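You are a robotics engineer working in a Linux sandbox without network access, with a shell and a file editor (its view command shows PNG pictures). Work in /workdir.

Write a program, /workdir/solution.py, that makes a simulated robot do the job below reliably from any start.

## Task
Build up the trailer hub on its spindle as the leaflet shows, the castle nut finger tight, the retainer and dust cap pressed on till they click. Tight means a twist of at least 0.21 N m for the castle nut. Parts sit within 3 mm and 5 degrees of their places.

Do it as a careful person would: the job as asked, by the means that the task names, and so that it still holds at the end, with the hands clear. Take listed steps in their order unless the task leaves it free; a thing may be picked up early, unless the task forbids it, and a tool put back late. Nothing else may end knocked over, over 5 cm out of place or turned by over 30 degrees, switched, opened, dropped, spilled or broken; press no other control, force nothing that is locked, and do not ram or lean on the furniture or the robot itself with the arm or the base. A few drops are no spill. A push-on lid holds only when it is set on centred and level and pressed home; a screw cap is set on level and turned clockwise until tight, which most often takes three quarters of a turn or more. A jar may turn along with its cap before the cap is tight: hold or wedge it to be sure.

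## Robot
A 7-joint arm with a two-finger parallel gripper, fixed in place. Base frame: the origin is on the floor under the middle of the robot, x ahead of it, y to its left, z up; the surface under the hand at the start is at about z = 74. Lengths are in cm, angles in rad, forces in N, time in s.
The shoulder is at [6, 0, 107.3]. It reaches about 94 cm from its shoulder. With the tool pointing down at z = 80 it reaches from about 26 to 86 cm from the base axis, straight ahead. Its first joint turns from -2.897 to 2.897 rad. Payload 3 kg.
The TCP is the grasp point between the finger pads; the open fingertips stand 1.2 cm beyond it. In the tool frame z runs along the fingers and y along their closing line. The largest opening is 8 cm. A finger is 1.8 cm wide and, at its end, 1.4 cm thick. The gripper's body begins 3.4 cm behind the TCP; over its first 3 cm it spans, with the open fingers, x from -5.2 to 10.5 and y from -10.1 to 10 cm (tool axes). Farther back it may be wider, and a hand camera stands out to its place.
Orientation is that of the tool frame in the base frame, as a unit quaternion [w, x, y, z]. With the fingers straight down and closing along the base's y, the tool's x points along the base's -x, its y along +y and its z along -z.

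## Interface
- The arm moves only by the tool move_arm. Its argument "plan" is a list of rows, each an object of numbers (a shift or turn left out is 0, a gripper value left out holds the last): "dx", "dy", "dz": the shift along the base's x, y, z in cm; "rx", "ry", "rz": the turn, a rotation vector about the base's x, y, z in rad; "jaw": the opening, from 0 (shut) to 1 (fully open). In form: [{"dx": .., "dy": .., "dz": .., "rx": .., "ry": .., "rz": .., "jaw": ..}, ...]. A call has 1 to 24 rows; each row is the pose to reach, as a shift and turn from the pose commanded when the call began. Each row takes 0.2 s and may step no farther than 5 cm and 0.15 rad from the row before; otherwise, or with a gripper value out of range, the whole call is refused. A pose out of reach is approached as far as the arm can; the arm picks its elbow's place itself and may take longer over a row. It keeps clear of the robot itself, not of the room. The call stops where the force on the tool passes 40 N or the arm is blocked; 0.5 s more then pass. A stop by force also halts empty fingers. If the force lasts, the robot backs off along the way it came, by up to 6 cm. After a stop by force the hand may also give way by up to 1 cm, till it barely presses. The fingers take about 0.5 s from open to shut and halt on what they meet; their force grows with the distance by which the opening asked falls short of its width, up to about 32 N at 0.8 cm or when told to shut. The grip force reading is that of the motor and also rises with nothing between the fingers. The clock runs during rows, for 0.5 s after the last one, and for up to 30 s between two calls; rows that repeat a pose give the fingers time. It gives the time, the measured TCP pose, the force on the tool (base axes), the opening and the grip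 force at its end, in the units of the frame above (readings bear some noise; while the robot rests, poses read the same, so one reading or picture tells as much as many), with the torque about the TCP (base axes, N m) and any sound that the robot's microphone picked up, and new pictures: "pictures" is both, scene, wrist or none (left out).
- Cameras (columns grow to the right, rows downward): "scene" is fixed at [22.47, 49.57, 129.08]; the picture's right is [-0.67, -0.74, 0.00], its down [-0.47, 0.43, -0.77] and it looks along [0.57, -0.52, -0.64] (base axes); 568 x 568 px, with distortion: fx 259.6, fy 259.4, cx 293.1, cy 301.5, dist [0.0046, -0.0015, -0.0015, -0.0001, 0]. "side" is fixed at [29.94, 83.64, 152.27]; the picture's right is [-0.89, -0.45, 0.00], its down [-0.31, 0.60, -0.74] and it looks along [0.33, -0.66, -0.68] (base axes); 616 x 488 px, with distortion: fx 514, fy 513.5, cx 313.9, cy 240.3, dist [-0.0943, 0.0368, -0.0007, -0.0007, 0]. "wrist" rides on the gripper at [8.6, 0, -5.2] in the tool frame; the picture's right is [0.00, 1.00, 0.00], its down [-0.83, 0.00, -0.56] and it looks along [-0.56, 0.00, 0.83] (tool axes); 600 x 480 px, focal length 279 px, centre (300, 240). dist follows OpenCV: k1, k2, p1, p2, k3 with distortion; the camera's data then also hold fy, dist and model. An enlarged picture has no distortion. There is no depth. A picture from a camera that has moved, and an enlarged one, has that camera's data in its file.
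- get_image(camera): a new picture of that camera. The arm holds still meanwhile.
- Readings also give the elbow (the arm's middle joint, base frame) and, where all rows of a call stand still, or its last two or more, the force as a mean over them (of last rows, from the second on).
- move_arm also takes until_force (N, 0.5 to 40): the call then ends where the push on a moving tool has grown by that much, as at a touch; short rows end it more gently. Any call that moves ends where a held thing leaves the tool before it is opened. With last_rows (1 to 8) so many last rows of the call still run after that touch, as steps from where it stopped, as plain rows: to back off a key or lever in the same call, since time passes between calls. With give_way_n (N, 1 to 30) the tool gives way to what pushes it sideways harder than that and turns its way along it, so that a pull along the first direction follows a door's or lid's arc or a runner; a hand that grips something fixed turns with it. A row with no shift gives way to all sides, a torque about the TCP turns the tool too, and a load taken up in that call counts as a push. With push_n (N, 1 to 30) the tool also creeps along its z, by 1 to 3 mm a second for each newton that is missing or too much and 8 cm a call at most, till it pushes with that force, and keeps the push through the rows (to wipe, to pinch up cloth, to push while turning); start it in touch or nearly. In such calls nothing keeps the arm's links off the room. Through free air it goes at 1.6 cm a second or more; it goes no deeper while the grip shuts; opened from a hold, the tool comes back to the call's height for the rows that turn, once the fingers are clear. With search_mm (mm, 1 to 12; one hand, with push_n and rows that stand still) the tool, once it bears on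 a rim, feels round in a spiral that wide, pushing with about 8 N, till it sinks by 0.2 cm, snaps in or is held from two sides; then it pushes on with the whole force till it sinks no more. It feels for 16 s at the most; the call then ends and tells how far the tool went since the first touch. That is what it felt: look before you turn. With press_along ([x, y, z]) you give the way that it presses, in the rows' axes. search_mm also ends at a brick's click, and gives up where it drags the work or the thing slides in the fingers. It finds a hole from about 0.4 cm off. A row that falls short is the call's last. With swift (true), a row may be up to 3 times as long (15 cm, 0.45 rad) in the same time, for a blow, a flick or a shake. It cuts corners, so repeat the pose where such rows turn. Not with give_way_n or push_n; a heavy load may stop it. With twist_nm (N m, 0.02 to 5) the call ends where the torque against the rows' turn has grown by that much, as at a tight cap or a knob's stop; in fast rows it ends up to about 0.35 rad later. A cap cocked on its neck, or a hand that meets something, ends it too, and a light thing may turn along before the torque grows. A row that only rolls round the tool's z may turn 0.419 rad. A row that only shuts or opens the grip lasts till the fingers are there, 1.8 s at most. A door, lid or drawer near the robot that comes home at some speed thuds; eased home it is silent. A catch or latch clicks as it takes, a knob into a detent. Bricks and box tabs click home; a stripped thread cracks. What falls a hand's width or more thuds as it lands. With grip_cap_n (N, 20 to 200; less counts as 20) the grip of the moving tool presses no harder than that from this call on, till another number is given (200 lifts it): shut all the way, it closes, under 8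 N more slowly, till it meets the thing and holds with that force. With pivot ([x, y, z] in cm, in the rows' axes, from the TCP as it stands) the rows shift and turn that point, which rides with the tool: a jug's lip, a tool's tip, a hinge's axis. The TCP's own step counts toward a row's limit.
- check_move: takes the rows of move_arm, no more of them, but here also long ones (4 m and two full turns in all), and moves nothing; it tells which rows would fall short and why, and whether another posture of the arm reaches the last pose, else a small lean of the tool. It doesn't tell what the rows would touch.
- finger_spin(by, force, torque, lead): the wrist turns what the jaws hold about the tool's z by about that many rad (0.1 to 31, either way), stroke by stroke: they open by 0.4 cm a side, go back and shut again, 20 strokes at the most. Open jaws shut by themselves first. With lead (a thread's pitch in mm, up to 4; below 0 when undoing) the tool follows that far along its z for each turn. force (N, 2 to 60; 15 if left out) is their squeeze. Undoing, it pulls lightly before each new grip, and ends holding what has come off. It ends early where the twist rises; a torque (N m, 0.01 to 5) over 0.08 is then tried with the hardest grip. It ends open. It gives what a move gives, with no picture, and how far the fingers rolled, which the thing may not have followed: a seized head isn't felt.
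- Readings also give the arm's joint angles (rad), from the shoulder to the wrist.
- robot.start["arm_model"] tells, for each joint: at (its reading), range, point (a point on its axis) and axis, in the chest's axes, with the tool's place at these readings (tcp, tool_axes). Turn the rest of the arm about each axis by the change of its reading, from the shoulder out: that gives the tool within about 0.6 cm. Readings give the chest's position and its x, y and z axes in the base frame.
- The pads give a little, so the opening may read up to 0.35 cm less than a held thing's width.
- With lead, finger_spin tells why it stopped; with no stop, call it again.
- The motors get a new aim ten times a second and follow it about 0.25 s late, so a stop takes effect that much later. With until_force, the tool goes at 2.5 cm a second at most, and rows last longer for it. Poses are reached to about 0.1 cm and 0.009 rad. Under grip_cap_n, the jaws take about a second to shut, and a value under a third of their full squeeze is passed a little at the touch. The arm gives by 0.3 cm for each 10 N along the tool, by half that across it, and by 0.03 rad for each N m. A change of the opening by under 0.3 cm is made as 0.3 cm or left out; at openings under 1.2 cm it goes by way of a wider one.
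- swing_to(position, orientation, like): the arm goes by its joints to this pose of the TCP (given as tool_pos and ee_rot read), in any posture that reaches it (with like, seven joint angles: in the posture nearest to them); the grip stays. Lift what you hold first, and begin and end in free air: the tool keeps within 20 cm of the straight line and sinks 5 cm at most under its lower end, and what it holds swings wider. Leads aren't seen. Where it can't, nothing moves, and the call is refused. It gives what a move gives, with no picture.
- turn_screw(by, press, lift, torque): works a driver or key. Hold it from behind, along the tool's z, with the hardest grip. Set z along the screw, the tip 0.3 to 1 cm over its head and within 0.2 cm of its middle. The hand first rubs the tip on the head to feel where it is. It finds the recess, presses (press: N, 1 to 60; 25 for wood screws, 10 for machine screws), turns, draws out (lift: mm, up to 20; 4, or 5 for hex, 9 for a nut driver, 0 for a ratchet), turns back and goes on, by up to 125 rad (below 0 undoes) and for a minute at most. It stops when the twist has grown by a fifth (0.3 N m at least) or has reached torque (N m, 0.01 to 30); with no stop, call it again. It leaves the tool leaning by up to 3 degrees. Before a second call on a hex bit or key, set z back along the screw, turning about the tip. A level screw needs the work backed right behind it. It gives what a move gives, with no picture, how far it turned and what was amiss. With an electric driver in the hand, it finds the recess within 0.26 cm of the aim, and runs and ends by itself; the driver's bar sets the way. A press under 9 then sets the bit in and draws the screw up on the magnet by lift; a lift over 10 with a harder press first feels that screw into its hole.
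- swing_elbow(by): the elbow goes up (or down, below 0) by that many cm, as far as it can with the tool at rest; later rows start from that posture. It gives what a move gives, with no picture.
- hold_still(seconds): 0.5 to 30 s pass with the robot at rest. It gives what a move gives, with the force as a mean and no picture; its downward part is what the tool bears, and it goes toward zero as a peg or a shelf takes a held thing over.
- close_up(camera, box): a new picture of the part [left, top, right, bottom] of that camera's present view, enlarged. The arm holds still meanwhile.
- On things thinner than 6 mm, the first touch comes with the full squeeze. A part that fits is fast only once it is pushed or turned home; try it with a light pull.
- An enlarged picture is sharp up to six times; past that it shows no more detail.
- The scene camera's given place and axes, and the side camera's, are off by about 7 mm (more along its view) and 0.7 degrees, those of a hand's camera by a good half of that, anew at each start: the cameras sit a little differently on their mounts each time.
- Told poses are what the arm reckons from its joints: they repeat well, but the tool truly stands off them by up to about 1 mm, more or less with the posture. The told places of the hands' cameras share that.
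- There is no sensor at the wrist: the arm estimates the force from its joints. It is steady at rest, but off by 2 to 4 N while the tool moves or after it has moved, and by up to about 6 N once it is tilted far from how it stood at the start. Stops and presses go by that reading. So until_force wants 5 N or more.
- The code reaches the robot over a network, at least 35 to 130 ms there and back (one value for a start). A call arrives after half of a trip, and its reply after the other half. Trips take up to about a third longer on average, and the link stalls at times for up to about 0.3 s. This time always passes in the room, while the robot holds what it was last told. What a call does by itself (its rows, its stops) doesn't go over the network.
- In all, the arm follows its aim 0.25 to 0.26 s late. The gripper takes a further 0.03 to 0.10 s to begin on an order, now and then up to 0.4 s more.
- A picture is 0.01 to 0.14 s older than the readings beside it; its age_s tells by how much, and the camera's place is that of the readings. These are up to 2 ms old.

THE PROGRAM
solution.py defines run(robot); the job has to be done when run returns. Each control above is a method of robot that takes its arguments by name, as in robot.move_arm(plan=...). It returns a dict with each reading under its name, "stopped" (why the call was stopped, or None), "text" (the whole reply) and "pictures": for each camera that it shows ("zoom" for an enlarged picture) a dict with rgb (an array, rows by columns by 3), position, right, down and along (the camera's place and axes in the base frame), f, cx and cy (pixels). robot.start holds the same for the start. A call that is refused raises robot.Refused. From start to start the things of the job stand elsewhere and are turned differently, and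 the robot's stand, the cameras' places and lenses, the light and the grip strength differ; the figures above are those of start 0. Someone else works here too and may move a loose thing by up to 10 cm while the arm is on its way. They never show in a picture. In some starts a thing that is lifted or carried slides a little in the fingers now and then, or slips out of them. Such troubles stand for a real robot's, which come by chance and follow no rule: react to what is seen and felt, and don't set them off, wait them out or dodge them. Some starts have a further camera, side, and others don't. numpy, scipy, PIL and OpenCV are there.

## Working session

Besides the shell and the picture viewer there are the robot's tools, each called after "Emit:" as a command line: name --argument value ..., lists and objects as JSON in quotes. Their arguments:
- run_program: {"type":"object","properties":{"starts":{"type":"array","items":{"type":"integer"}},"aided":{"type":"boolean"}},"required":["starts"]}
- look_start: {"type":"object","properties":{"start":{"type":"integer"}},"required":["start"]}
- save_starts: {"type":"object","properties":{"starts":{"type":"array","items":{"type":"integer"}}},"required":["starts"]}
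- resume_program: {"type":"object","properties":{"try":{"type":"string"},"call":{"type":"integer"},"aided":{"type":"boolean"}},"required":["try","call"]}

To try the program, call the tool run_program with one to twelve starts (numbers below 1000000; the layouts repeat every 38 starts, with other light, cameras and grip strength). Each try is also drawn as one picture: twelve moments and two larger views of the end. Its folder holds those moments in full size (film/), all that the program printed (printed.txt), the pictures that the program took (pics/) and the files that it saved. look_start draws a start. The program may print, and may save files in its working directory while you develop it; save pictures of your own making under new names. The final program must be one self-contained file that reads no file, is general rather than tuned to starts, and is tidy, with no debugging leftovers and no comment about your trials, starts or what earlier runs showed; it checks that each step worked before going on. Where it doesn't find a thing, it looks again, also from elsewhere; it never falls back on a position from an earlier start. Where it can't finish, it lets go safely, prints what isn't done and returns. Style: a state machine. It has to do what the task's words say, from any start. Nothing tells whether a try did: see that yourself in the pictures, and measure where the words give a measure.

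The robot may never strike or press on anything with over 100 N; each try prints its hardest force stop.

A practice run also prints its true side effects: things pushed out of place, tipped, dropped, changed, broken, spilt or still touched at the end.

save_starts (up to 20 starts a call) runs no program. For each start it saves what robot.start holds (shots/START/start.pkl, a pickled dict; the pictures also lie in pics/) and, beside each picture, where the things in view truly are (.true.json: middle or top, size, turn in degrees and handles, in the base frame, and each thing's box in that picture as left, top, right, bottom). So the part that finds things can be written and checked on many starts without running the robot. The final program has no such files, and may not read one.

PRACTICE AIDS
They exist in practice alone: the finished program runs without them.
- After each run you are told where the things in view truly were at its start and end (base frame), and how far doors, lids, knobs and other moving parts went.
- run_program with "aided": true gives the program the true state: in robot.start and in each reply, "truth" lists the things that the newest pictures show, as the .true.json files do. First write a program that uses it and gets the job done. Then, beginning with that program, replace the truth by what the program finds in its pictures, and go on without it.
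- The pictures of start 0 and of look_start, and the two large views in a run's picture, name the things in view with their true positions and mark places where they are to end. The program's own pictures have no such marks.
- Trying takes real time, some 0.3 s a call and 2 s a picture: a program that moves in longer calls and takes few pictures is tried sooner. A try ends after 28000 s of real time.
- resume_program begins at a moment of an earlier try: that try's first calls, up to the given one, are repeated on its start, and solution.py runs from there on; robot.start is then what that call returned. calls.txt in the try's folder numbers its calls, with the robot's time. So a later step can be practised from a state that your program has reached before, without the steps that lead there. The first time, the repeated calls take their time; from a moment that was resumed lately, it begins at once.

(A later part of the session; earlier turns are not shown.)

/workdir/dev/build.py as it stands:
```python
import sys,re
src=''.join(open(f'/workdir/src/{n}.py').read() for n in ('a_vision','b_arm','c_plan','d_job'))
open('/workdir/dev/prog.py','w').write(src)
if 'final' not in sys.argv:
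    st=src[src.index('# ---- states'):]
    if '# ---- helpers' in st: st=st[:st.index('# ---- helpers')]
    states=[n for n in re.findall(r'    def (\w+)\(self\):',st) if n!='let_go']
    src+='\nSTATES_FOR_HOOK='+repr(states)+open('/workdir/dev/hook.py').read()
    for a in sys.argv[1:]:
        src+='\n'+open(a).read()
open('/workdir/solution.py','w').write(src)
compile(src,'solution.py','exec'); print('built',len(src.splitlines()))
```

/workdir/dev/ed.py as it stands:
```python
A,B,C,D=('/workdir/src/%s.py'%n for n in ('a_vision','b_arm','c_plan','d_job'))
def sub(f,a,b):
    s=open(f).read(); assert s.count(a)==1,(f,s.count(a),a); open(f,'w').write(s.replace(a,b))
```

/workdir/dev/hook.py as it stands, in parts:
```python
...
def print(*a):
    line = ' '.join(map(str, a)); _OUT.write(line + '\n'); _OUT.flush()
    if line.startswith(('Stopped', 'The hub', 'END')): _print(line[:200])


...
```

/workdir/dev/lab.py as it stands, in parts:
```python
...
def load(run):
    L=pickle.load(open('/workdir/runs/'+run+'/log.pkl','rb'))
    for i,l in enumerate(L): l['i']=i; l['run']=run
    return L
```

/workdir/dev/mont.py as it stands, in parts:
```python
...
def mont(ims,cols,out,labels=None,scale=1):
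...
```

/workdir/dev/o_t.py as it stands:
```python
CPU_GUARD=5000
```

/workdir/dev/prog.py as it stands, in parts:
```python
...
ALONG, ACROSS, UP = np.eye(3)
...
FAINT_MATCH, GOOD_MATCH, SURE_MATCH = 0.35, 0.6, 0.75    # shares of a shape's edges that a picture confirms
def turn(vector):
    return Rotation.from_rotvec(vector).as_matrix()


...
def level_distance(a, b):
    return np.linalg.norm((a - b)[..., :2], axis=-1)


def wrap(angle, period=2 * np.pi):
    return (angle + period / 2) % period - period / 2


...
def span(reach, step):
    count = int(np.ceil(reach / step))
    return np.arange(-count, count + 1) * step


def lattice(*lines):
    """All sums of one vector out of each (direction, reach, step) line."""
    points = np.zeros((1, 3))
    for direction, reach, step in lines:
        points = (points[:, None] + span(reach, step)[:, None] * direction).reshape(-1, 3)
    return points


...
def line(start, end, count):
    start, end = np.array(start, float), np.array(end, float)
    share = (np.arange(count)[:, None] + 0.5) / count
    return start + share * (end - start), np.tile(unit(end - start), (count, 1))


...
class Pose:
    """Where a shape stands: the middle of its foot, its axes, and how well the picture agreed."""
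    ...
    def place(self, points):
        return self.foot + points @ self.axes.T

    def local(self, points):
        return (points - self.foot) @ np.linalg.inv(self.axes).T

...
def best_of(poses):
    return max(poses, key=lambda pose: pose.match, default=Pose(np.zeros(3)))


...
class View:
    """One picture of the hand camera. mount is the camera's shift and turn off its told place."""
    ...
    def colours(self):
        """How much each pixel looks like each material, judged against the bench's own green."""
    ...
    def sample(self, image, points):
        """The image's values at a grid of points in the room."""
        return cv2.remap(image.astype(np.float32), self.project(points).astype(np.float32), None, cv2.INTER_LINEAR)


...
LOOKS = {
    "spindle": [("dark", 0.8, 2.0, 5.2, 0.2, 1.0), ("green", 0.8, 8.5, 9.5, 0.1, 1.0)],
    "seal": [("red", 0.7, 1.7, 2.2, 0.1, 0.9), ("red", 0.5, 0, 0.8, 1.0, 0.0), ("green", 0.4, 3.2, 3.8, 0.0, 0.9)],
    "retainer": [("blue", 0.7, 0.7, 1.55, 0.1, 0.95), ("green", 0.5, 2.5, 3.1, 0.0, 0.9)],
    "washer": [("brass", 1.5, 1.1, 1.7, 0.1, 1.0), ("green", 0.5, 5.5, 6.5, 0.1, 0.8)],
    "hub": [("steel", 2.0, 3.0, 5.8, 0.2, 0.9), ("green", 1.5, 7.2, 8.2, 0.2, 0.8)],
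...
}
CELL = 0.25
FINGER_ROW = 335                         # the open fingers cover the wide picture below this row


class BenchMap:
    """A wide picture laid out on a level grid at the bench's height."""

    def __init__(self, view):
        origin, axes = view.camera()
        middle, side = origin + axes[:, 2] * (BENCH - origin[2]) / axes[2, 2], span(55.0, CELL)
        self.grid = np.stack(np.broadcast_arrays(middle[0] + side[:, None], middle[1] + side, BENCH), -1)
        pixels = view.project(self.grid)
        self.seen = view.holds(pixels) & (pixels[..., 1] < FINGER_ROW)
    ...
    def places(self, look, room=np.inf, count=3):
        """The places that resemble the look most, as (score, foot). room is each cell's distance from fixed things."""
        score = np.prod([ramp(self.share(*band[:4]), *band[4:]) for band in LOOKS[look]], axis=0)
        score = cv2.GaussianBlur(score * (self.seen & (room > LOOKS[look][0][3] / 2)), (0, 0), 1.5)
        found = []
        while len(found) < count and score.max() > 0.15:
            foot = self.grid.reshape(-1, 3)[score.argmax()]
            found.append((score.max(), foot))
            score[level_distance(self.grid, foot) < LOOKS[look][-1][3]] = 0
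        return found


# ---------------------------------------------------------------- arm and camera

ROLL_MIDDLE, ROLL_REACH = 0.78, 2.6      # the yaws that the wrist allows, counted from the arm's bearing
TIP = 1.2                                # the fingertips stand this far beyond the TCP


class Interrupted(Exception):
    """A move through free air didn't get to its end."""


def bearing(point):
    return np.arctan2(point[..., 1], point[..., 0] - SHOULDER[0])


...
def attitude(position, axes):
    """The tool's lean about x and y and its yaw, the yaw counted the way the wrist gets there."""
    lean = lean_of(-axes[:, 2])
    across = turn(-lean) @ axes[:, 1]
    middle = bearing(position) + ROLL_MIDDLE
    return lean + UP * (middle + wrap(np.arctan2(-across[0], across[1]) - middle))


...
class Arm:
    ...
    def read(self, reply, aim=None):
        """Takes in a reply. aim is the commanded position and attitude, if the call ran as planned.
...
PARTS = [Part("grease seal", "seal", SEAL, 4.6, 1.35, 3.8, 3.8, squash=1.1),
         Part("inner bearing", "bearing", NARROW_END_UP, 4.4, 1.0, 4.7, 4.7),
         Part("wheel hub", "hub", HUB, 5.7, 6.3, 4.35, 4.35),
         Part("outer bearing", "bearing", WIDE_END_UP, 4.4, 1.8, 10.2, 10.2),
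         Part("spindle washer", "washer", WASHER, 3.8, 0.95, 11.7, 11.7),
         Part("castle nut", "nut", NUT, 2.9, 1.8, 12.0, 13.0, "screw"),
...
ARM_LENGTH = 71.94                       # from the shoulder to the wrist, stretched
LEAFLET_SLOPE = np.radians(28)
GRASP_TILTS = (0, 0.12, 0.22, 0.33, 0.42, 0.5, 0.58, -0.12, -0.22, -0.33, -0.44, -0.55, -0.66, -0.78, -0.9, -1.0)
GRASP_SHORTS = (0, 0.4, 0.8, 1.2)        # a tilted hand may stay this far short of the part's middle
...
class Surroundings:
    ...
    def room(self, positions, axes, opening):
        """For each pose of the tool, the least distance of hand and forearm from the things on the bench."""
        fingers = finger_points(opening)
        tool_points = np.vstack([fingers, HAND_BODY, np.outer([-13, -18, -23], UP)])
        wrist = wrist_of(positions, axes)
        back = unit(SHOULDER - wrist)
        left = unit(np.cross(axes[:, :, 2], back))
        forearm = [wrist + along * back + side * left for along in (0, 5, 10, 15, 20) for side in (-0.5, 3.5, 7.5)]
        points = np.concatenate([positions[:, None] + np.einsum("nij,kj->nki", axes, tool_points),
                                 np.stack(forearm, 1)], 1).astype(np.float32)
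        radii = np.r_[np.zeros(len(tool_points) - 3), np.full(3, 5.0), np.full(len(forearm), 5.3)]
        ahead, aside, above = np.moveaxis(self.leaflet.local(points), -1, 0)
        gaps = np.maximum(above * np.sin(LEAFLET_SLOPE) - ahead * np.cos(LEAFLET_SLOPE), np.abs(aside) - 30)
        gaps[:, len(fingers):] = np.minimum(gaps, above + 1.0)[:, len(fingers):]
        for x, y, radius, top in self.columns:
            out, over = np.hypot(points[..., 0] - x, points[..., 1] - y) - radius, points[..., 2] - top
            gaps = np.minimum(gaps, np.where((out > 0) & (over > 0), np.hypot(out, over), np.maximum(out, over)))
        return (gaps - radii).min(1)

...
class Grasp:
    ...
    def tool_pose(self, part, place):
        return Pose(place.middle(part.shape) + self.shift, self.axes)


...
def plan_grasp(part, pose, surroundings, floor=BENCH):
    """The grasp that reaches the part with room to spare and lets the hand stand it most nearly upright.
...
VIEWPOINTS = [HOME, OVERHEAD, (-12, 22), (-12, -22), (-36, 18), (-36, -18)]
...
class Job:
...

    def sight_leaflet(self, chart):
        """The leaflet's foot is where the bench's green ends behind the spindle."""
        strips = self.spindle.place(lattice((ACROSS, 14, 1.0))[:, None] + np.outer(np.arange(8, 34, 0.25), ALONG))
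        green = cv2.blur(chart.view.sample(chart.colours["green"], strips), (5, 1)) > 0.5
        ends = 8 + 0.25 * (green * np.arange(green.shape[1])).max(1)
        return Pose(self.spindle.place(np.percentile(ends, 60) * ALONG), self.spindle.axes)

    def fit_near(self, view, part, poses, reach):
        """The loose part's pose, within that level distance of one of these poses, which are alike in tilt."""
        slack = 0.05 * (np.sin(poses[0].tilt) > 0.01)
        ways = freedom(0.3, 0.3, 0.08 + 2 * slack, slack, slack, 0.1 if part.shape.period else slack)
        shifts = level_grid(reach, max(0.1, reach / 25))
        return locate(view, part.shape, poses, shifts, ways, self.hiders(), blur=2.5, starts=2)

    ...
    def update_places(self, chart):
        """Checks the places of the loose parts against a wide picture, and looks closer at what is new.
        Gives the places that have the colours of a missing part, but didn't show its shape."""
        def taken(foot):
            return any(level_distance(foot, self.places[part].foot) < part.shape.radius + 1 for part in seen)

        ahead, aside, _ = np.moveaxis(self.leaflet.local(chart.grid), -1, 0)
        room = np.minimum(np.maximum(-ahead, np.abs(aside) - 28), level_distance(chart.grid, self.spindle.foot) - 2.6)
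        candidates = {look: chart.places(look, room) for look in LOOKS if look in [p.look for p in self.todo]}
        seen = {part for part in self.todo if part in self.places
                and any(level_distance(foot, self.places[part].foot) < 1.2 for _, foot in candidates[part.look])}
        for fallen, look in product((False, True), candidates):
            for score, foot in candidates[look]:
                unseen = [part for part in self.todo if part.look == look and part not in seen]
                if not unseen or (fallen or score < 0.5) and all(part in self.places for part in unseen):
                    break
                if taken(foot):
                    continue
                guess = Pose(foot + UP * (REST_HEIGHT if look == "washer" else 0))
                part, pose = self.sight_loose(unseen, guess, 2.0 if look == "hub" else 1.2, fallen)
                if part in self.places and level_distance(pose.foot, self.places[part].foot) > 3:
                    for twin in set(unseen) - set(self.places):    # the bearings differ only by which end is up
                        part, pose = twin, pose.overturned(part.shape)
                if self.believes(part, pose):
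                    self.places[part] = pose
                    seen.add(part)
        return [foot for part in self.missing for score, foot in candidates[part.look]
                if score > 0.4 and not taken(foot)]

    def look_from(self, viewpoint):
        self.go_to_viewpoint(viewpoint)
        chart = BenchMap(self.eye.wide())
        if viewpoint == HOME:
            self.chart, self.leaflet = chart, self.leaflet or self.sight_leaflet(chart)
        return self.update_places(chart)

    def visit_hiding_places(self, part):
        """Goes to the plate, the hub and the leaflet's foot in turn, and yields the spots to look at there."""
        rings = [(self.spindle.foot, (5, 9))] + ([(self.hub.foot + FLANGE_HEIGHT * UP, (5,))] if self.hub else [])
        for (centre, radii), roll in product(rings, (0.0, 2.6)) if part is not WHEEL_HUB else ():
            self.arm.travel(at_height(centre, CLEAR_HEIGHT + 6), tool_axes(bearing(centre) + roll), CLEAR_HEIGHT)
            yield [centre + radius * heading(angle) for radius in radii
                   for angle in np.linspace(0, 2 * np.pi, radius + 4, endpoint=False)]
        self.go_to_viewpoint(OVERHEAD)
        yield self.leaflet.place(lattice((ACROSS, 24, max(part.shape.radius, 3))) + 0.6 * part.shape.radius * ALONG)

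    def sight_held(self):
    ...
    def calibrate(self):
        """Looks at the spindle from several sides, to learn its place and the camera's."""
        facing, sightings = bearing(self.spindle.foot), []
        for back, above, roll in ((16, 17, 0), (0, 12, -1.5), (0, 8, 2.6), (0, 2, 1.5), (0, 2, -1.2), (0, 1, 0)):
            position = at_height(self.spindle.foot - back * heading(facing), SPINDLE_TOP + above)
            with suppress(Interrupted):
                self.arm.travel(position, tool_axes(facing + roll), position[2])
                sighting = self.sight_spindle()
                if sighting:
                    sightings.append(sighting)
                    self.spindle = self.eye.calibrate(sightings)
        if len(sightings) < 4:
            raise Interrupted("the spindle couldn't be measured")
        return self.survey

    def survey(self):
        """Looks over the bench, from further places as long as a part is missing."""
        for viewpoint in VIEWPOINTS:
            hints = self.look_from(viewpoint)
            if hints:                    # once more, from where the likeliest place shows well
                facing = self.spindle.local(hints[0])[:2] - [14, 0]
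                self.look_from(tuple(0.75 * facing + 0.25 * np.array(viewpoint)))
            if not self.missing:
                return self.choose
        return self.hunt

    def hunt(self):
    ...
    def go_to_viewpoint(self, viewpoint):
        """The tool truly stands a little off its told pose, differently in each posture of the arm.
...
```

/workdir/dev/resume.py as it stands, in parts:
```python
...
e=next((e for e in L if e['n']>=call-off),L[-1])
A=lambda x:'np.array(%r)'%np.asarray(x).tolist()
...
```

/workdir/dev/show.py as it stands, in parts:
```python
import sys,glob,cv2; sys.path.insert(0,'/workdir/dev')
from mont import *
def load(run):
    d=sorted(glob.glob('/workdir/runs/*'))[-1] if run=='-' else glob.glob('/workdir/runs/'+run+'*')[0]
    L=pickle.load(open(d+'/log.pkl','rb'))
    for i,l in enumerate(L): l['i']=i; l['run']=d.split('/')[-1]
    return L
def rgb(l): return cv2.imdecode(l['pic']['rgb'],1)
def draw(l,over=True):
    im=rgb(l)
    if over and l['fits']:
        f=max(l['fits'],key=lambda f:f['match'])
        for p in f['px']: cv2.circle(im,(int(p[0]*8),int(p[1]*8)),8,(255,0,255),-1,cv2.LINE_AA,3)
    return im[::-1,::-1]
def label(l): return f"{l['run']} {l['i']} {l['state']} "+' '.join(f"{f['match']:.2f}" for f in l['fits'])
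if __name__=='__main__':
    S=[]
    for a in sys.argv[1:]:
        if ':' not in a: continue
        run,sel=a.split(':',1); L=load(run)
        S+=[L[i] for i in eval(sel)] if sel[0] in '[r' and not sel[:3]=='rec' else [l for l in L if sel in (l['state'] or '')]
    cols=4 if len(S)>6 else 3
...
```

```bash
cd /workdir && python - <<'E'
import sys; sys.path.insert(0,'dev')
from ed import *
sub(C,'''LEAFLET_SLOPE = np.radians(28)
''','')
sub(A,'''CELL = 0.25
FINGER_ROW = 335                         # the open fingers cover the wide picture below this row
''','''CELL = 0.25
FINGER_ROW = 335                         # the open fingers cover the wide picture below this row
LEAFLET_REACH = 21.5                     # from its middle to either side
LEAFLET_SLOPE = np.radians(28)           # it leans back by so much


def leaflet_outline(margin):
    """Points that far outside the leaflet's foot and the lower part of its sides."""
    up, side = turn(LEAFLET_SLOPE * ACROSS) @ UP, (LEAFLET_REACH + margin) * ACROSS
    ends = [(-side - margin * up, side - margin * up, 24), (side, 9 * up + side, 10), (-side, 9 * up - side, 10)]
    return np.vstack([line(*stretch)[0] for stretch in ends])
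''')
sub(A,'''            score[level_distance(self.grid, foot) < LOOKS[look][-1][3]] = 0
        return found
''','''            score[level_distance(self.grid, foot) < LOOKS[look][-1][3]] = 0
        return found

    def leaflet(self, spindle):
        """The pose behind the spindle in which the leaflet's outline has the bench's green outside, and none inside."""
        green, fits = cv2.GaussianBlur(self.colours["green"], (0, 0), 2.0), []
        feet = spindle.place(22 * ALONG + lattice((ALONG, 12, 0.4), (ACROSS, 20, 0.4)))
        for axes in (turn(yaw * UP) for yaw in spindle.yaw + span(0.3, 0.025)):
            outside, inside = (self.view.sample(green, feet[:, None] + leaflet_outline(margin) @ axes.T).mean(1)
                               for margin in (0.8, -0.8))
            fits.append(Pose(feet[(outside - inside).argmax()], axes, (outside - inside).max()))
        return best_of(fits)
''')
sub(C,'''        gaps = np.maximum(above * np.sin(LEAFLET_SLOPE) - ahead * np.cos(LEAFLET_SLOPE), np.abs(aside) - 30)
''','''        gaps = np.maximum(above * np.sin(LEAFLET_SLOPE) - ahead * np.cos(LEAFLET_SLOPE),
                          np.abs(aside) - LEAFLET_REACH - 0.5)
''')
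s=open(D).read()
a=s.index('    def sight_leaflet('); b=s.index('    def fit_near(')
open(D,'w').write(s[:a]+s[b:])
sub(D,'''        room = np.minimum(np.maximum(-ahead, np.abs(aside) - 28), level_distance(chart.grid, self.spindle.foot) - 2.6)
''','''        room = np.minimum(np.maximum(-ahead, np.abs(aside) - LEAFLET_REACH),
                          level_distance(chart.grid, self.spindle.foot) - 2.6)
''')
E
cat > /tmp/out44.py <<'E'
import sys; sys.path.insert(0,'/workdir/dev')
from lab import *
import pickle
H=pickle.load(open('/tmp/homes.pkl','rb'))
l=H['094_start44']; print(l['p'],l['i'],l['opening'])
mont([rgb(l)[::-1,::-1]],1,'/tmp/m1.png',['x'])
E
python /tmp/out44.py
```

```text
[39.18, -0.02, 110.01] 17 8.01
```

View /tmp/m1.png

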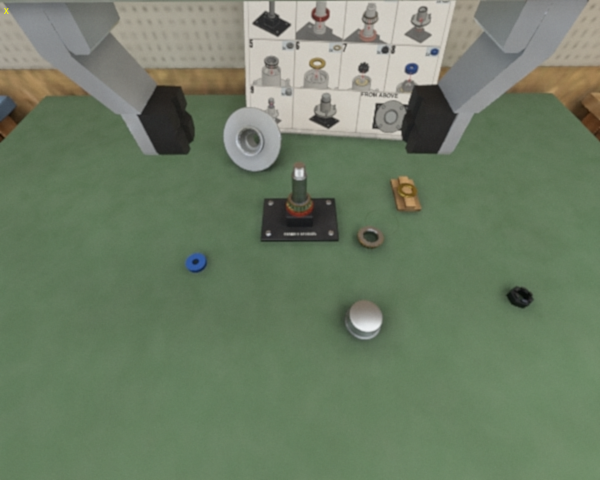

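```bash
cd /workdir && python - <<'E'
import sys; sys.path.insert(0,'dev')
from ed import *
sub(D,'''            self.chart, self.leaflet = chart, self.leaflet or self.sight_leaflet(chart)
''','''            self.chart = chart
''')
sub(D,'''            raise Interrupted("the spindle couldn't be measured")
        return self.survey
''','''            raise Interrupted("the spindle couldn't be measured")
        return self.find_leaflet

    def find_leaflet(self):
        """The hand has to keep clear of the leaflet. Looks from further places as long as its corners are hidden."""
        sightings = []
        for viewpoint in VIEWPOINTS:
            self.go_to_viewpoint(viewpoint)
            sightings.append(BenchMap(self.eye.wide()).leaflet(self.spindle))
            if sightings[-1].match > SURE_MATCH:
                break
        self.leaflet = best_of(sightings)
        return self.survey
''')
sub(D,'''        yield self.leaflet.place(lattice((ACROSS, 24, max(part.shape.radius, 3))) + 0.6 * part.shape.radius * ALONG)
''','''        radius = part.shape.radius
        yield self.leaflet.place(lattice((ACROSS, LEAFLET_REACH + 2, max(radius, 3))) + 0.6 * radius * ALONG)
''')
E
python dev/build.py dev/o_t.py && sed -i 's/j.leaflet=None if l\[.leaflet.\] is None else Pose(l\[.leaflet.\],j.spindle.axes)/j.leaflet=None if l["leaflet"] is None else Pose(*l["leaflet"]) if isinstance(l["leaflet"],tuple) else Pose(l["leaflet"],j.spindle.axes)/' dev/lab.py && grep -n leaflet dev/*.py
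cat > /tmp/s20.py <<'E'
import sys; sys.path.insert(0,'/workdir/dev')
from lab import *
import json,pickle
def wide(n):
    j=json.load(open(f'/workdir/runs/096_start20/pics/{n:03d}_wrist.json')); j['rgb']=cv2.imread(f'/workdir/runs/096_start20/pics/{n:03d}_wrist.png')[...,::-1].copy()
    return View(j,np.zeros(6))
sp=Pose(np.array([68.,25,74]))
for n in (0,24,39,47,52,60,67):
    ch=BenchMap(wide(n)); p=ch.leaflet(sp); 
    ahead, aside, _ = np.moveaxis(p.local(ch.grid), -1, 0)
    room = np.minimum(np.maximum(-ahead, np.abs(aside) - LEAFLET_REACH), level_distance(ch.grid, sp.foot) - 2.6)
    print(n,p.foot,round(p.yaw,3),round(p.match,2),[(round(float(s),2),f[:2]) for s,f in ch.places('cap',room)])
    if n==47: leaf=p
for part in PARTS:
  for xy in ((92,4.8),(90,8),(88,9),(90,0)):
    pose=Pose(np.array([*xy,74.]))
    g=plan_grasp(part,pose,Surroundings([],leaf,[]))
    tp=g.tool_pose(part,pose)
    print(part.name,xy,'cost %.1f'%g.cost,'tilt %.2f'%np.arcsin(-g.axes[2,0]),'roll %.2f'%wrap(attitude(tp.foot,g.axes)[2]-bearing(tp.foot)),'room',Surroundings([],leaf,[]).room(tp.foot[None],g.axes[None],part.opening))
E
python /tmp/s20.py
```

```text
built 1723
dev/hook.py:25:                places={PARTS.index(p): (q.foot.copy(), q.axes.copy()) for p, q in j.places.items()}, leaflet=j.leaflet and j.leaflet.foot.copy(),
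dev/hook.py:109:            if name == 'survey' and self.leaflet and 'leaf' not in _LAST: _LAST['leaf'] = 1; print('    leaflet', self.spindle.local(self.leaflet.foot))
dev/lab.py:22:        j.leaflet=None if l["leaflet"] is None else Pose(*l["leaflet"]) if isinstance(l["leaflet"],tuple) else Pose(l["leaflet"],j.spindle.axes)
dev/prog.py:1:"""Builds up the trailer hub on its spindle in the leaflet's order.
dev/prog.py:459:def leaflet_outline(margin):
dev/prog.py:460:    """Points that far outside the leaflet's foot and the lower part of its sides."""
dev/prog.py:494:    def leaflet(self, spindle):
dev/prog.py:495:        """The pose behind the spindle in which the leaflet's outline has the bench's green outside, and none inside."""
dev/prog.py:499:            outside, inside = (self.view.sample(green, feet[:, None] + leaflet_outline(margin) @ axes.T).mean(1)
dev/prog.py:807:    leaflet: Pose
dev/prog.py:821:        ahead, aside, above = np.moveaxis(self.leaflet.local(points), -1, 0)
dev/prog.py:834:        gaps.append(-self.leaflet.local(spots)[:, 0] - 12)
dev/prog.py:996:        self.spindle = self.leaflet = self.chart = self.posture = None
dev/prog.py:1080:        return Surroundings(columns, self.leaflet, self.failed)
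dev/prog.py:1151:        ahead, aside, _ = np.moveaxis(self.leaflet.local(chart.grid), -1, 0)
dev/prog.py:1183:        """Goes to the plate, the hub and the leaflet's foot in turn, and yields the spots to look at there."""
dev/prog.py:1191:        yield self.leaflet.place(lattice((ACROSS, LEAFLET_REACH + 2, max(radius, 3))) + 0.6 * radius * ALONG)
dev/prog.py:1275:        return self.find_leaflet
dev/prog.py:1277:    def find_leaflet(self):
dev/prog.py:1278:        """The hand has to keep clear of the leaflet. Looks from further places as long as its corners are hidden."""
dev/prog.py:1282:            sightings.append(BenchMap(self.eye.wide()).leaflet(self.spindle))
dev/prog.py:1285:        self.leaflet = best_of(sightings)
dev/prog.py:1322:            alone = Surroundings(part.columns(self.places[part]), self.leaflet, [])
dev/prog.py:1528:        if not self.leaflet:
dev/resume.py:12:    self.leaflet=Pose({A(e['leaflet'])},self.spindle.axes)
dev/t_hub.py:6:    ahead, aside, _ = np.moveaxis(j.leaflet.local(chart.grid), -1, 0)
dev/t_plan.py:12:    j=Job.__new__(Job); j.spindle=S; j.leaflet=Pose(S.place(edge*ALONG),S.axes); j.places=P; j.todo=list(PARTS); j.tries=dict.fromkeys(PARTS,0); j.failed=[]
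0 [88.8 34.6 74. ] -0.125 0.75 [(0.8, array([91.81,  4.68])), (0.47, array([84.56, 15.18])), (0.41, array([81.31, 39.68]))]
24 [88.8 35.  74. ] -0.125 0.63 [(0.62, array([78.34, 24.81])), (0.45, array([84.09, 16.56])), (0.4, array([90.34,  4.81]))]
39 [88.8 35.4 74. ] -0.15 0.9 [(0.85, array([91.64,  4.83])), (0.35, array([79.89, 36.83])), (0.32, array([84.39, 16.58]))]
47 [88.8 35.4 74. ] -0.15 0.93 [(0.92, array([91.59,  4.82])), (0.27, array([79.09, 36.82])), (0.27, array([58.34,  7.07]))]
52 [88.8 35.4 74. ] -0.15 0.93 [(0.95, array([91.61,  4.74])), (0.27, array([64.36, 19.74])), (0.27, array([77.11, 39.24]))]
60 [89.2 35.  74. ] -0.15 0.93 [(0.7, array([92.06,  4.16])), (0.6, array([74.56, 17.66])), (0.41, array([80.31, 32.41]))]
67 [89.2 35.4 74. ] -0.15 0.89 [(0.84, array([91.7 ,  4.65])), (0.37, array([84.7, 16.4])), (0.35, array([79.95, 36.65]))]
grease seal (92, 4.8) cost 9.2 tilt 0.58 roll 0.53 room [0.73]
grease seal (90, 8) cost 6.8 tilt 0.50 roll 0.79 room [0.73]
grease seal (88, 9) cost 5.3 tilt 0.50 roll 1.05 room [1.5]
grease seal (90, 0) cost 3.4 tilt 0.33 roll 0.00 room [2.3]
inner bearing (92, 4.8) cost 10.9 tilt 0.58 roll 0.52 room [0.52]
inner bearing (90, 8) cost 6.8 tilt 0.50 roll 0.79 room [0.73]
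inner bearing (88, 9) cost 5.5 tilt 0.50 roll 1.05 room [1.43]
inner bearing (90, 0) cost 3.4 tilt 0.33 roll 0.00 room [2.27]
wheel hub (92, 4.8) cost 8.5 tilt -0.78 roll -2.94 room [1.42]
wheel hub (90, 8) cost 22.6 tilt 0.42 roll 0.17 room [-0.19]
wheel hub (88, 9) cost 5.8 tilt 0.50 roll 1.20 room [1.95]
wheel hub (90, 0) cost 2.9 tilt 0.22 roll 0.00 room [2.22]
outer bearing (92, 4.8) cost 8.3 tilt 0.58 roll 0.52 room [0.68]
outer bearing (90, 8) cost 6.5 tilt 0.50 roll 0.79 room [0.87]
outer bearing (88, 9) cost 5.2 tilt 0.50 roll 1.05 room [1.56]
outer bearing (90, 0) cost 3.4 tilt 0.33 roll 0.00 room [2.3]
spindle washer (92, 4.8) cost 10.9 tilt 0.58 roll 0.52 room [0.52]
spindle washer (90, 8) cost 6.8 tilt 0.50 roll 0.79 room [0.73]
spindle washer (88, 9) cost 5.5 tilt 0.50 roll 1.05 room [1.43]
spindle washer (90, 0) cost 3.4 tilt 0.33 roll 0.00 room [2.27]
castle nut (92, 4.8) cost 9.5 tilt 0.58 roll 0.73 room [1.26]
castle nut (90, 8) cost 8.9 tilt 0.58 roll 0.69 room [0.96]
castle nut (88, 9) cost 7.5 tilt 0.42 roll 0.68 room [0.82]
castle nut (90, 0) cost 3.6 tilt 0.33 roll 0.52 room [2.71]
nut retainer (92, 4.8) cost 9.2 tilt 0.58 roll 0.53 room [0.73]
nut retainer (90, 8) cost 6.8 tilt 0.50 roll 0.79 room [0.73]
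nut retainer (88, 9) cost 5.3 tilt 0.50 roll 1.05 room [1.5]
nut retainer (90, 0) cost 3.4 tilt 0.33 roll 0.00 room [2.3]
dust cap (92, 4.8) cost 7.5 tilt 0.58 roll 0.52 room [0.95]
dust cap (90, 8) cost 5.9 tilt 0.50 roll 0.79 room [1.15]
dust cap (88, 9) cost 5.2 tilt 0.50 roll 1.05 room [1.56]
dust cap (90, 0) cost 3.4 tilt 0.33 roll 0.00 room [2.3]
```

```bash
cd /workdir && sed -i 's/leaflet=j.leaflet and j.leaflet.foot.copy(),/leaflet=j.leaflet and (j.leaflet.foot.copy(), j.leaflet.axes.copy()),/' dev/hook.py && sed -i "s/print('    leaflet', self.spindle.local(self.leaflet.foot))/print('    leaflet', self.spindle.local(self.leaflet.foot), round(wrap(self.leaflet.yaw - self.spindle.yaw), 3), round(self.leaflet.match, 2))/" dev/hook.py && cat dev/resume.py && python - <<'E'
s=open('/workdir/dev/resume.py').read()
s=s.replace("self.leaflet=Pose({A(e['leaflet'])},self.spindle.axes)","self.leaflet=Pose({A(e['leaflet'][0])},{A(e['leaflet'][1])})")
open('/workdir/dev/resume.py','w').write(s)
E
python dev/build.py dev/o_t.py && cat dev/summ.py
```

```text
"""resume.py RUN CALL STATE [extra overrides]: dev build that restores the job's knowledge as at that call."""
import sys,pickle,subprocess,numpy as np
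run,call,state=sys.argv[1],int(sys.argv[2]),sys.argv[3]
L=pickle.load(open(f'/workdir/runs/{run}/log.pkl','rb'))
off=sum(1 for _ in open(f'/workdir/runs/{run}/calls.txt'))-max(x['n'] for x in L); off=int(__import__('os').environ.get('OFF',0))
e=next((e for e in L if e['n']>=call-off),L[-1])
A=lambda x:'np.array(%r)'%np.asarray(x).tolist()
src=f'''
def _restore(self):
    self.eye.mount[:]={A(e['mount'])}
    self.spindle=Pose({A(e['spindle'][0])},{A(e['spindle'][1])})
    self.leaflet=Pose({A(e['leaflet'])},self.spindle.axes)
    self.todo=[PARTS[k] for k in {e['todo']}]; self.wanted=self.todo[0]; self.part=PARTS[{e['part']}]
    self.places={{{', '.join(f'PARTS[{k}]:Pose({A(f)},{A(a)})' for k,(f,a) in e['places'].items())}}}
    self.posture=np.array({next(x for x in L if (x['state'] or '').startswith('survey'))['joints']['joint angles']})
    _LAST['job']=self
    return self.{state}
Job.find_spindle=_restore
'''
open('/tmp/o_resume.py','w').write(src)
subprocess.run(['python','/workdir/dev/build.py','/tmp/o_resume.py',*sys.argv[4:]])
built 1723
import sys,glob,re
for d in sorted(glob.glob('/workdir/runs/'+sys.argv[1]+'*'),key=lambda d:(d[:17],int(re.search(r'start(\d+)',d).group(1)))):
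    try: T=open(d+'/dev.txt').read().splitlines()
    except OSError: continue
    ev=[];st='';n=0
    for l in T:
        m=re.match(r'\[(\w+)\] t=\S+ (\w+) ?(.*?) p \[',l)
        if m:
            n=m.group(1); st=m.group(2)+':'+''.join(w[:3] for w in m.group(3).split()[-2:])
            if m.group(2) not in('find_spindle','calibrate','survey','choose','approach','grip','carry','put_on','release','inspect','screw','press','finish'): ev.append(f'{n}{st}')
        elif '!!' in l: ev.append('!'+('LEFT' if 'left the tool' in l else '40N' if '40 N' in l else l.split('!! ')[1].replace('Interrupted ','')[:28]))
        elif 'REFUSED' in l: ev.append('REFUSED')
        elif 'touch' in l and st.startswith('put_on:inn'): ev.append('c')
        elif 'push_n' in l and 'heard' in l: ev.append('snap'+re.search(r"'push_n': (\d+)",l).group(1))
        elif "'thud'" in l: ev.append('thud')
    print(d.split('/')[-1],' '.join(ev)[:int(sys.argv[2]) if len(sys.argv)>2 else 420],'|',T[-2][:40],T[-1][4:])
```

Emit:
run_program --starts '[58,96,134,59,60,61,62,63,64,65]'

```text
start 58: the program ran to its end; ended at 569 s after 285 calls; force stops 0; side effects: none; picture: runs/098_start58/film.png
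truly, at the start (base frame, cm): grease seal middle [70.9, 11.2, 74.4], turned 114.0 degrees; taper bearing middle [67.4, 51.5, 74.7], turned 140.0 degrees; wheel hub middle [74.8, 35.0, 78.0], turned 43.0 degrees; taper bearing middle [58.6, 6.7, 74.8], turned 105.0 degrees; spindle washer middle [66.0, -6.8, 75.7], turned 107.0 degrees; castle nut middle [53.1, -7.7, 74.9], turned 135.0 degrees; nut retainer middle [73.9, 1.4, 74.5], turned -93.0 degrees; dust cap middle [92.0, 4.8, 75.6], turned 86.0 degrees
truly, at the end (base frame, cm): grease seal middle [68.0, 25.0, 78.2], turned 74.0 degrees; taper bearing middle [68.0, 25.0, 79.5], turned 111.0 degrees; wheel hub middle [68.0, 25.0, 82.4], turned -159.0 degrees; taper bearing middle [68.0, 25.0, 85.0], turned 107.0 degrees; spindle washer middle [68.0, 25.0, 85.9], turned 106.0 degrees; castle nut middle [68.0, 25.0, 86.9], turned -172.0 degrees; nut retainer middle [68.0, 25.0, 88.0], turned -71.0 degrees; dust cap middle [68.0, 25.0, 87.4], turned 75.0 degrees; leaflet middle [98.5, 33.9, 87.3], turned -98.0 degrees
The hub is built up.
END t 569.3 calls 285 pictures 80 cpu 67

start 96: the program ran to its end; ended at 545 s after 276 calls; force stops 0; side effects: none; picture: runs/098_start96/film.png
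truly, at the start (base frame, cm): grease seal middle [70.9, 11.2, 74.4], turned 114.0 degrees; taper bearing middle [67.5, 51.5, 74.7], turned 140.0 degrees; wheel hub middle [74.8, 35.0, 78.0], turned 43.0 degrees; taper bearing middle [58.6, 6.7, 74.8], turned 105.0 degrees; spindle washer middle [66.0, -6.8, 75.7], turned 107.0 degrees; castle nut middle [53.1, -7.8, 74.9], turned 135.0 degrees; nut retainer middle [73.9, 1.4, 74.5], turned -93.0 degrees; dust cap middle [92.0, 4.8, 75.6], turned 86.0 degrees
truly, at the end (base frame, cm): grease seal middle [68.0, 25.0, 78.2], turned 168.0 degrees; taper bearing middle [68.0, 25.0, 79.5], turned 113.0 degrees; wheel hub middle [68.0, 25.0, 82.4], turned -143.0 degrees; taper bearing middle [68.0, 25.0, 85.0], turned 110.0 degrees; spindle washer middle [68.1, 25.0, 85.9], turned 115.0 degrees; castle nut middle [68.0, 25.0, 86.9], turned 159.0 degrees; nut retainer middle [68.0, 25.0, 88.0], turned -73.0 degrees; dust cap middle [68.0, 25.0, 87.4], turned 76.0 degrees; leaflet middle [98.5, 33.9, 87.3], turned -98.0 degrees
The hub is built up.
END t 545.4 calls 276 pictures 76 cpu 63

start 134: the program ran to its end; ended at 921 s after 326 calls; force stops 0; side effects: none; picture: runs/098_start134/film.png
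truly, at the start (base frame, cm): grease seal middle [70.9, 11.2, 74.4], turned 114.0 degrees; taper bearing middle [67.4, 51.5, 74.7], turned 140.0 degrees; wheel hub middle [74.8, 35.0, 78.0], turned 43.0 degrees; taper bearing middle [58.6, 6.7, 74.8], turned 105.0 degrees; spindle washer middle [66.0, -6.8, 75.7], turned 107.0 degrees; castle nut middle [53.1, -7.7, 74.9], turned 135.0 degrees; nut retainer middle [73.9, 1.4, 74.5], turned -93.0 degrees; dust cap middle [92.0, 4.8, 75.6], turned 86.0 degrees
truly, at the end (base frame, cm): 
Stopped: the dust cap is out of reach. Not fitted: dust cap.
END t 920.6 calls 326 pictures 109 cpu 414

start 59: the program ran to its end; ended at 641 s after 260 calls; force stops 0; side effects: none; picture: runs/098_start59/film.png
truly, at the start (base frame, cm): grease seal middle [42.3, 31.0, 74.4], turned 123.0 degrees; taper bearing middle [54.3, 30.7, 74.7], turned 31.0 degrees; wheel hub middle [72.6, 42.3, 78.0], turned -177.0 degrees; taper bearing middle [65.7, 2.0, 74.8], turned 72.0 degrees; spindle washer middle [61.2, -6.1, 75.7], turned 89.0 degrees; castle nut middle [54.0, 22.5, 74.9], turned -8.0 degrees; nut retainer middle [51.9, 10.7, 74.5], turned -117.0 degrees; dust cap middle [75.2, 30.2, 75.6], turned 51.0 degrees
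truly, at the end (base frame, cm): grease seal middle [63.0, 20.0, 78.2], turned 102.0 degrees; taper bearing middle [63.0, 20.0, 79.5], turned -45.0 degrees; wheel hub middle [63.0, 20.0, 82.4], turned 109.0 degrees; taper bearing middle [63.0, 20.0, 85.0], turned 25.0 degrees; spindle washer middle [63.0, 20.0, 85.9], turned 112.0 degrees; castle nut middle [63.0, 20.0, 86.9], turned 37.0 degrees; nut retainer middle [63.0, 20.0, 88.0], turned -125.0 degrees; dust cap middle [63.0, 20.0, 87.4], turned 77.0 degrees; leaflet middle [93.9, 23.8, 87.3], turned -97.0 degrees; washer rest middle [61.2, -6.1, 74.8], turned -1.0 degrees
The hub is built up.
END t 641.3 calls 260 pictures 73 cpu 637

start 60: the program ran to its end; ended at 503 s after 243 calls; force stops 1, the hardest at 40 N; side effects: none; picture: runs/098_start60/film.png
truly, at the start (base frame, cm): grease seal middle [59.9, 8.1, 74.4], turned 150.0 degrees; taper bearing middle [52.6, 28.3, 74.7], turned -110.0 degrees; wheel hub middle [65.3, 42.1, 78.0], turned -152.0 degrees; taper bearing middle [64.2, 0.7, 74.8], turned 73.0 degrees; spindle washer middle [67.8, -12.4, 75.7], turned 84.0 degrees; castle nut middle [47.4, -0.9, 74.9], turned -147.0 degrees; nut retainer middle [52.6, 10.5, 74.5], turned 149.0 degrees; dust cap middle [75.7, 28.5, 75.6], turned -155.0 degrees
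truly, at the end (base frame, cm): grease seal middle [68.0, 20.0, 78.2], turned 151.0 degrees; taper bearing middle [68.0, 20.0, 79.5], turned -135.0 degrees; wheel hub middle [68.0, 20.0, 82.4], turned -180.0 degrees; taper bearing middle [68.0, 20.0, 85.0], turned 87.0 degrees; spindle washer middle [68.0, 20.1, 85.9], turned 108.0 degrees; castle nut middle [68.0, 20.0, 86.9], turned -161.0 degrees; nut retainer middle [68.0, 20.0, 88.0], turned 153.0 degrees; dust cap middle [68.0, 20.0, 87.4], turned -146.0 degrees; leaflet middle [94.5, 14.4, 87.3], turned -87.0 degrees
The hub is built up.
END t 502.8 calls 243 pictures 64 cpu 55

start 61: the program ran to its end; ended at 538 s after 263 calls; force stops 0; side effects: none; picture: runs/098_start61/film.png
truly, at the start (base frame, cm): grease seal middle [49.9, 25.4, 74.4], turned 87.0 degrees; taper bearing middle [58.5, 48.8, 74.7], turned 111.0 degrees; wheel hub middle [72.8, 38.4, 78.0], turned -168.0 degrees; taper bearing middle [67.7, -1.2, 74.8], turned 60.0 degrees; spindle washer middle [49.1, 0.0, 75.7], turned 52.0 degrees; castle nut middle [49.9, 16.4, 74.9], turned 165.0 degrees; nut retainer middle [78.7, 14.8, 74.5], turned 67.0 degrees; dust cap middle [72.0, 22.3, 75.6], turned -113.0 degrees; washer rest middle [49.1, 0.0, 74.8], turned -38.0 degrees
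truly, at the end (base frame, cm): grease seal middle [63.0, 20.0, 78.2], turned 93.0 degrees; taper bearing middle [63.0, 20.0, 79.5], turned 45.0 degrees; wheel hub middle [63.0, 20.0, 82.4], turned -161.0 degrees; taper bearing middle [63.0, 20.0, 85.0], turned 84.0 degrees; spindle washer middle [63.0, 20.1, 85.9], turned 110.0 degrees; castle nut middle [63.0, 20.0, 86.9], turned 154.0 degrees; nut retainer middle [63.0, 20.0, 88.0], turned 90.0 degrees; dust cap middle [63.0, 20.0, 87.4], turned -67.0 degrees; leaflet middle [93.1, 12.1, 87.3], turned -89.0 degrees; washer rest middle [49.1, 0.0, 74.8], turned -38.0 degrees
The hub is built up.
END t 537.7 calls 263 pictures 68 cpu 58

start 62: the program ran to its end; ended at 595 s after 307 calls; force stops 0; side effects: none; picture: runs/098_start62/film.png
truly, at the start (base frame, cm): grease seal middle [30.9, 48.3, 74.4], turned 81.0 degrees; taper bearing middle [72.7, 45.6, 74.7], turned -60.0 degrees; wheel hub middle [57.9, 55.4, 78.0], turned 155.0 degrees; taper bearing middle [76.1, 21.4, 74.8], turned 108.0 degrees; spindle washer middle [66.9, 13.7, 75.7], turned 114.0 degrees; castle nut middle [58.6, 23.8, 74.9], turned -93.0 degrees; nut retainer middle [85.5, 13.1, 74.5], turned 2.0 degrees; dust cap middle [51.5, 41.1, 75.6], turned 110.0 degrees
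truly, at the end (base frame, cm): grease seal middle [65.8, 37.5, 78.2], turned 38.0 degrees; taper bearing middle [65.8, 37.5, 79.5], turned 135.0 degrees; wheel hub middle [65.8, 37.5, 82.4], turned 119.0 degrees; taper bearing middle [65.8, 37.5, 85.0], turned 127.0 degrees; spindle washer middle [65.7, 37.4, 85.9], turned 119.0 degrees; castle nut middle [65.8, 37.5, 86.9], turned 172.0 degrees; nut retainer middle [65.8, 37.5, 88.0], turned 23.0 degrees; dust cap middle [65.8, 37.5, 87.4], turned 131.0 degrees; leaflet middle [93.6, 54.9, 87.3], turned -48.0 degrees; washer rest middle [66.9, 13.7, 74.8], turned 24.0 degrees
The hub is built up.
END t 594.7 calls 307 pictures 81 cpu 63

start 63: the program ran to its end; ended at 738 s after 345 calls; force stops 0; side effects: none; picture: runs/098_start63/film.png
truly, at the start (base frame, cm): grease seal middle [37.2, 49.8, 74.4], turned 16.0 degrees; taper bearing middle [32.7, 66.1, 74.7], turned 28.0 degrees; wheel hub middle [38.6, 80.7, 78.0], turned 155.0 degrees; taper bearing middle [59.7, 38.8, 74.8], turned 98.0 degrees; spindle washer middle [70.3, 30.6, 75.7], turned 140.0 degrees; castle nut middle [43.1, 44.4, 74.9], turned -171.0 degrees; nut retainer middle [62.1, 55.0, 74.5], turned -69.0 degrees; dust cap middle [50.7, 68.1, 75.6], turned 68.0 degrees
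truly, at the end (base frame, cm): grease seal middle [51.6, 51.6, 78.2], turned 50.0 degrees; taper bearing middle [51.6, 51.6, 79.5], turned 17.0 degrees; wheel hub middle [51.6, 51.6, 82.4], turned 140.0 degrees; taper bearing middle [51.6, 51.6, 85.0], turned 48.0 degrees; spindle washer middle [51.6, 51.6, 85.9], turned 142.0 degrees; castle nut middle [51.6, 51.6, 86.9], turned -121.0 degrees; nut retainer middle [51.6, 51.6, 88.0], turned 149.0 degrees; dust cap middle [51.6, 51.6, 87.5], turned 60.0 degrees; leaflet middle [75.3, 71.5, 87.3], turned -43.0 degrees
The hub is built up.
END t 737.9 calls 345 pictures 90 cpu 300

start 64: the program ran to its end; ended at 462 s after 221 calls; force stops 0; side effects: none; picture: runs/098_start64/film.png
truly, at the start (base frame, cm): grease seal middle [71.9, 41.4, 74.4], turned -75.0 degrees; taper bearing middle [77.6, 25.8, 74.7], turned -119.0 degrees; wheel hub middle [51.4, 37.4, 78.0], turned -56.0 degrees; taper bearing middle [66.3, 11.6, 74.8], turned 92.0 degrees; spindle washer middle [43.6, 2.2, 75.7], turned 77.0 degrees; castle nut middle [49.3, 17.5, 74.9], turned 166.0 degrees; nut retainer middle [57.6, 1.6, 74.5], turned -10.0 degrees; dust cap middle [78.8, 17.6, 75.6], turned -12.0 degrees
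truly, at the end (base frame, cm): grease seal middle [63.0, 25.0, 78.2], turned -81.0 degrees; taper bearing middle [63.0, 25.0, 79.5], turned -67.0 degrees; wheel hub middle [63.0, 25.0, 82.4], turned -67.0 degrees; taper bearing middle [63.0, 25.0, 85.0], turned 20.0 degrees; spindle washer middle [63.0, 25.0, 85.9], turned 115.0 degrees; castle nut middle [63.0, 25.0, 86.9], turned 158.0 degrees; nut retainer middle [63.0, 25.0, 88.0], turned 11.0 degrees; dust cap middle [63.0, 25.0, 87.4], turned 12.0 degrees; leaflet middle [94.6, 25.2, 87.3], turned -90.0 degrees
The hub is built up.
END t 461.9 calls 221 pictures 59 cpu 48

start 65: the program ran to its end; ended at 528 s after 261 calls; force stops 1, the hardest at 40 N; side effects: none; picture: runs/098_start65/film.png
truly, at the start (base frame, cm): grease seal middle [77.0, 22.0, 74.4], turned 8.0 degrees; taper bearing middle [46.1, 7.5, 74.7], turned -151.0 degrees; wheel hub middle [57.2, 28.2, 78.0], turned -84.0 degrees; taper bearing middle [52.2, -1.9, 74.8], turned 80.0 degrees; spindle washer middle [54.8, -12.3, 75.7], turned 118.0 degrees; castle nut middle [75.2, 7.2, 74.9], turned -13.0 degrees; nut retainer middle [79.6, -12.0, 74.5], turned -42.0 degrees; dust cap middle [65.9, -3.1, 75.6], turned -142.0 degrees
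truly, at the end (base frame, cm): grease seal middle [63.0, 10.0, 78.2], turned 40.0 degrees; taper bearing middle [63.0, 10.0, 79.5], turned -157.0 degrees; wheel hub middle [63.0, 10.0, 82.4], turned -80.0 degrees; taper bearing middle [63.0, 10.0, 85.0], turned 26.0 degrees; spindle washer middle [63.0, 10.1, 85.9], turned 103.0 degrees; castle nut middle [63.0, 10.0, 86.9], turned -151.0 degrees; nut retainer middle [63.0, 10.0, 88.0], turned -32.0 degrees; dust cap middle [63.0, 10.0, 87.4], turned 141.0 degrees; leaflet middle [94.5, 17.3, 87.3], turned -89.0 degrees; washer rest middle [54.8, -12.3, 74.8], turned 28.0 degrees
The hub is built up.
END t 527.9 calls 261 pictures 69 cpu 57
```

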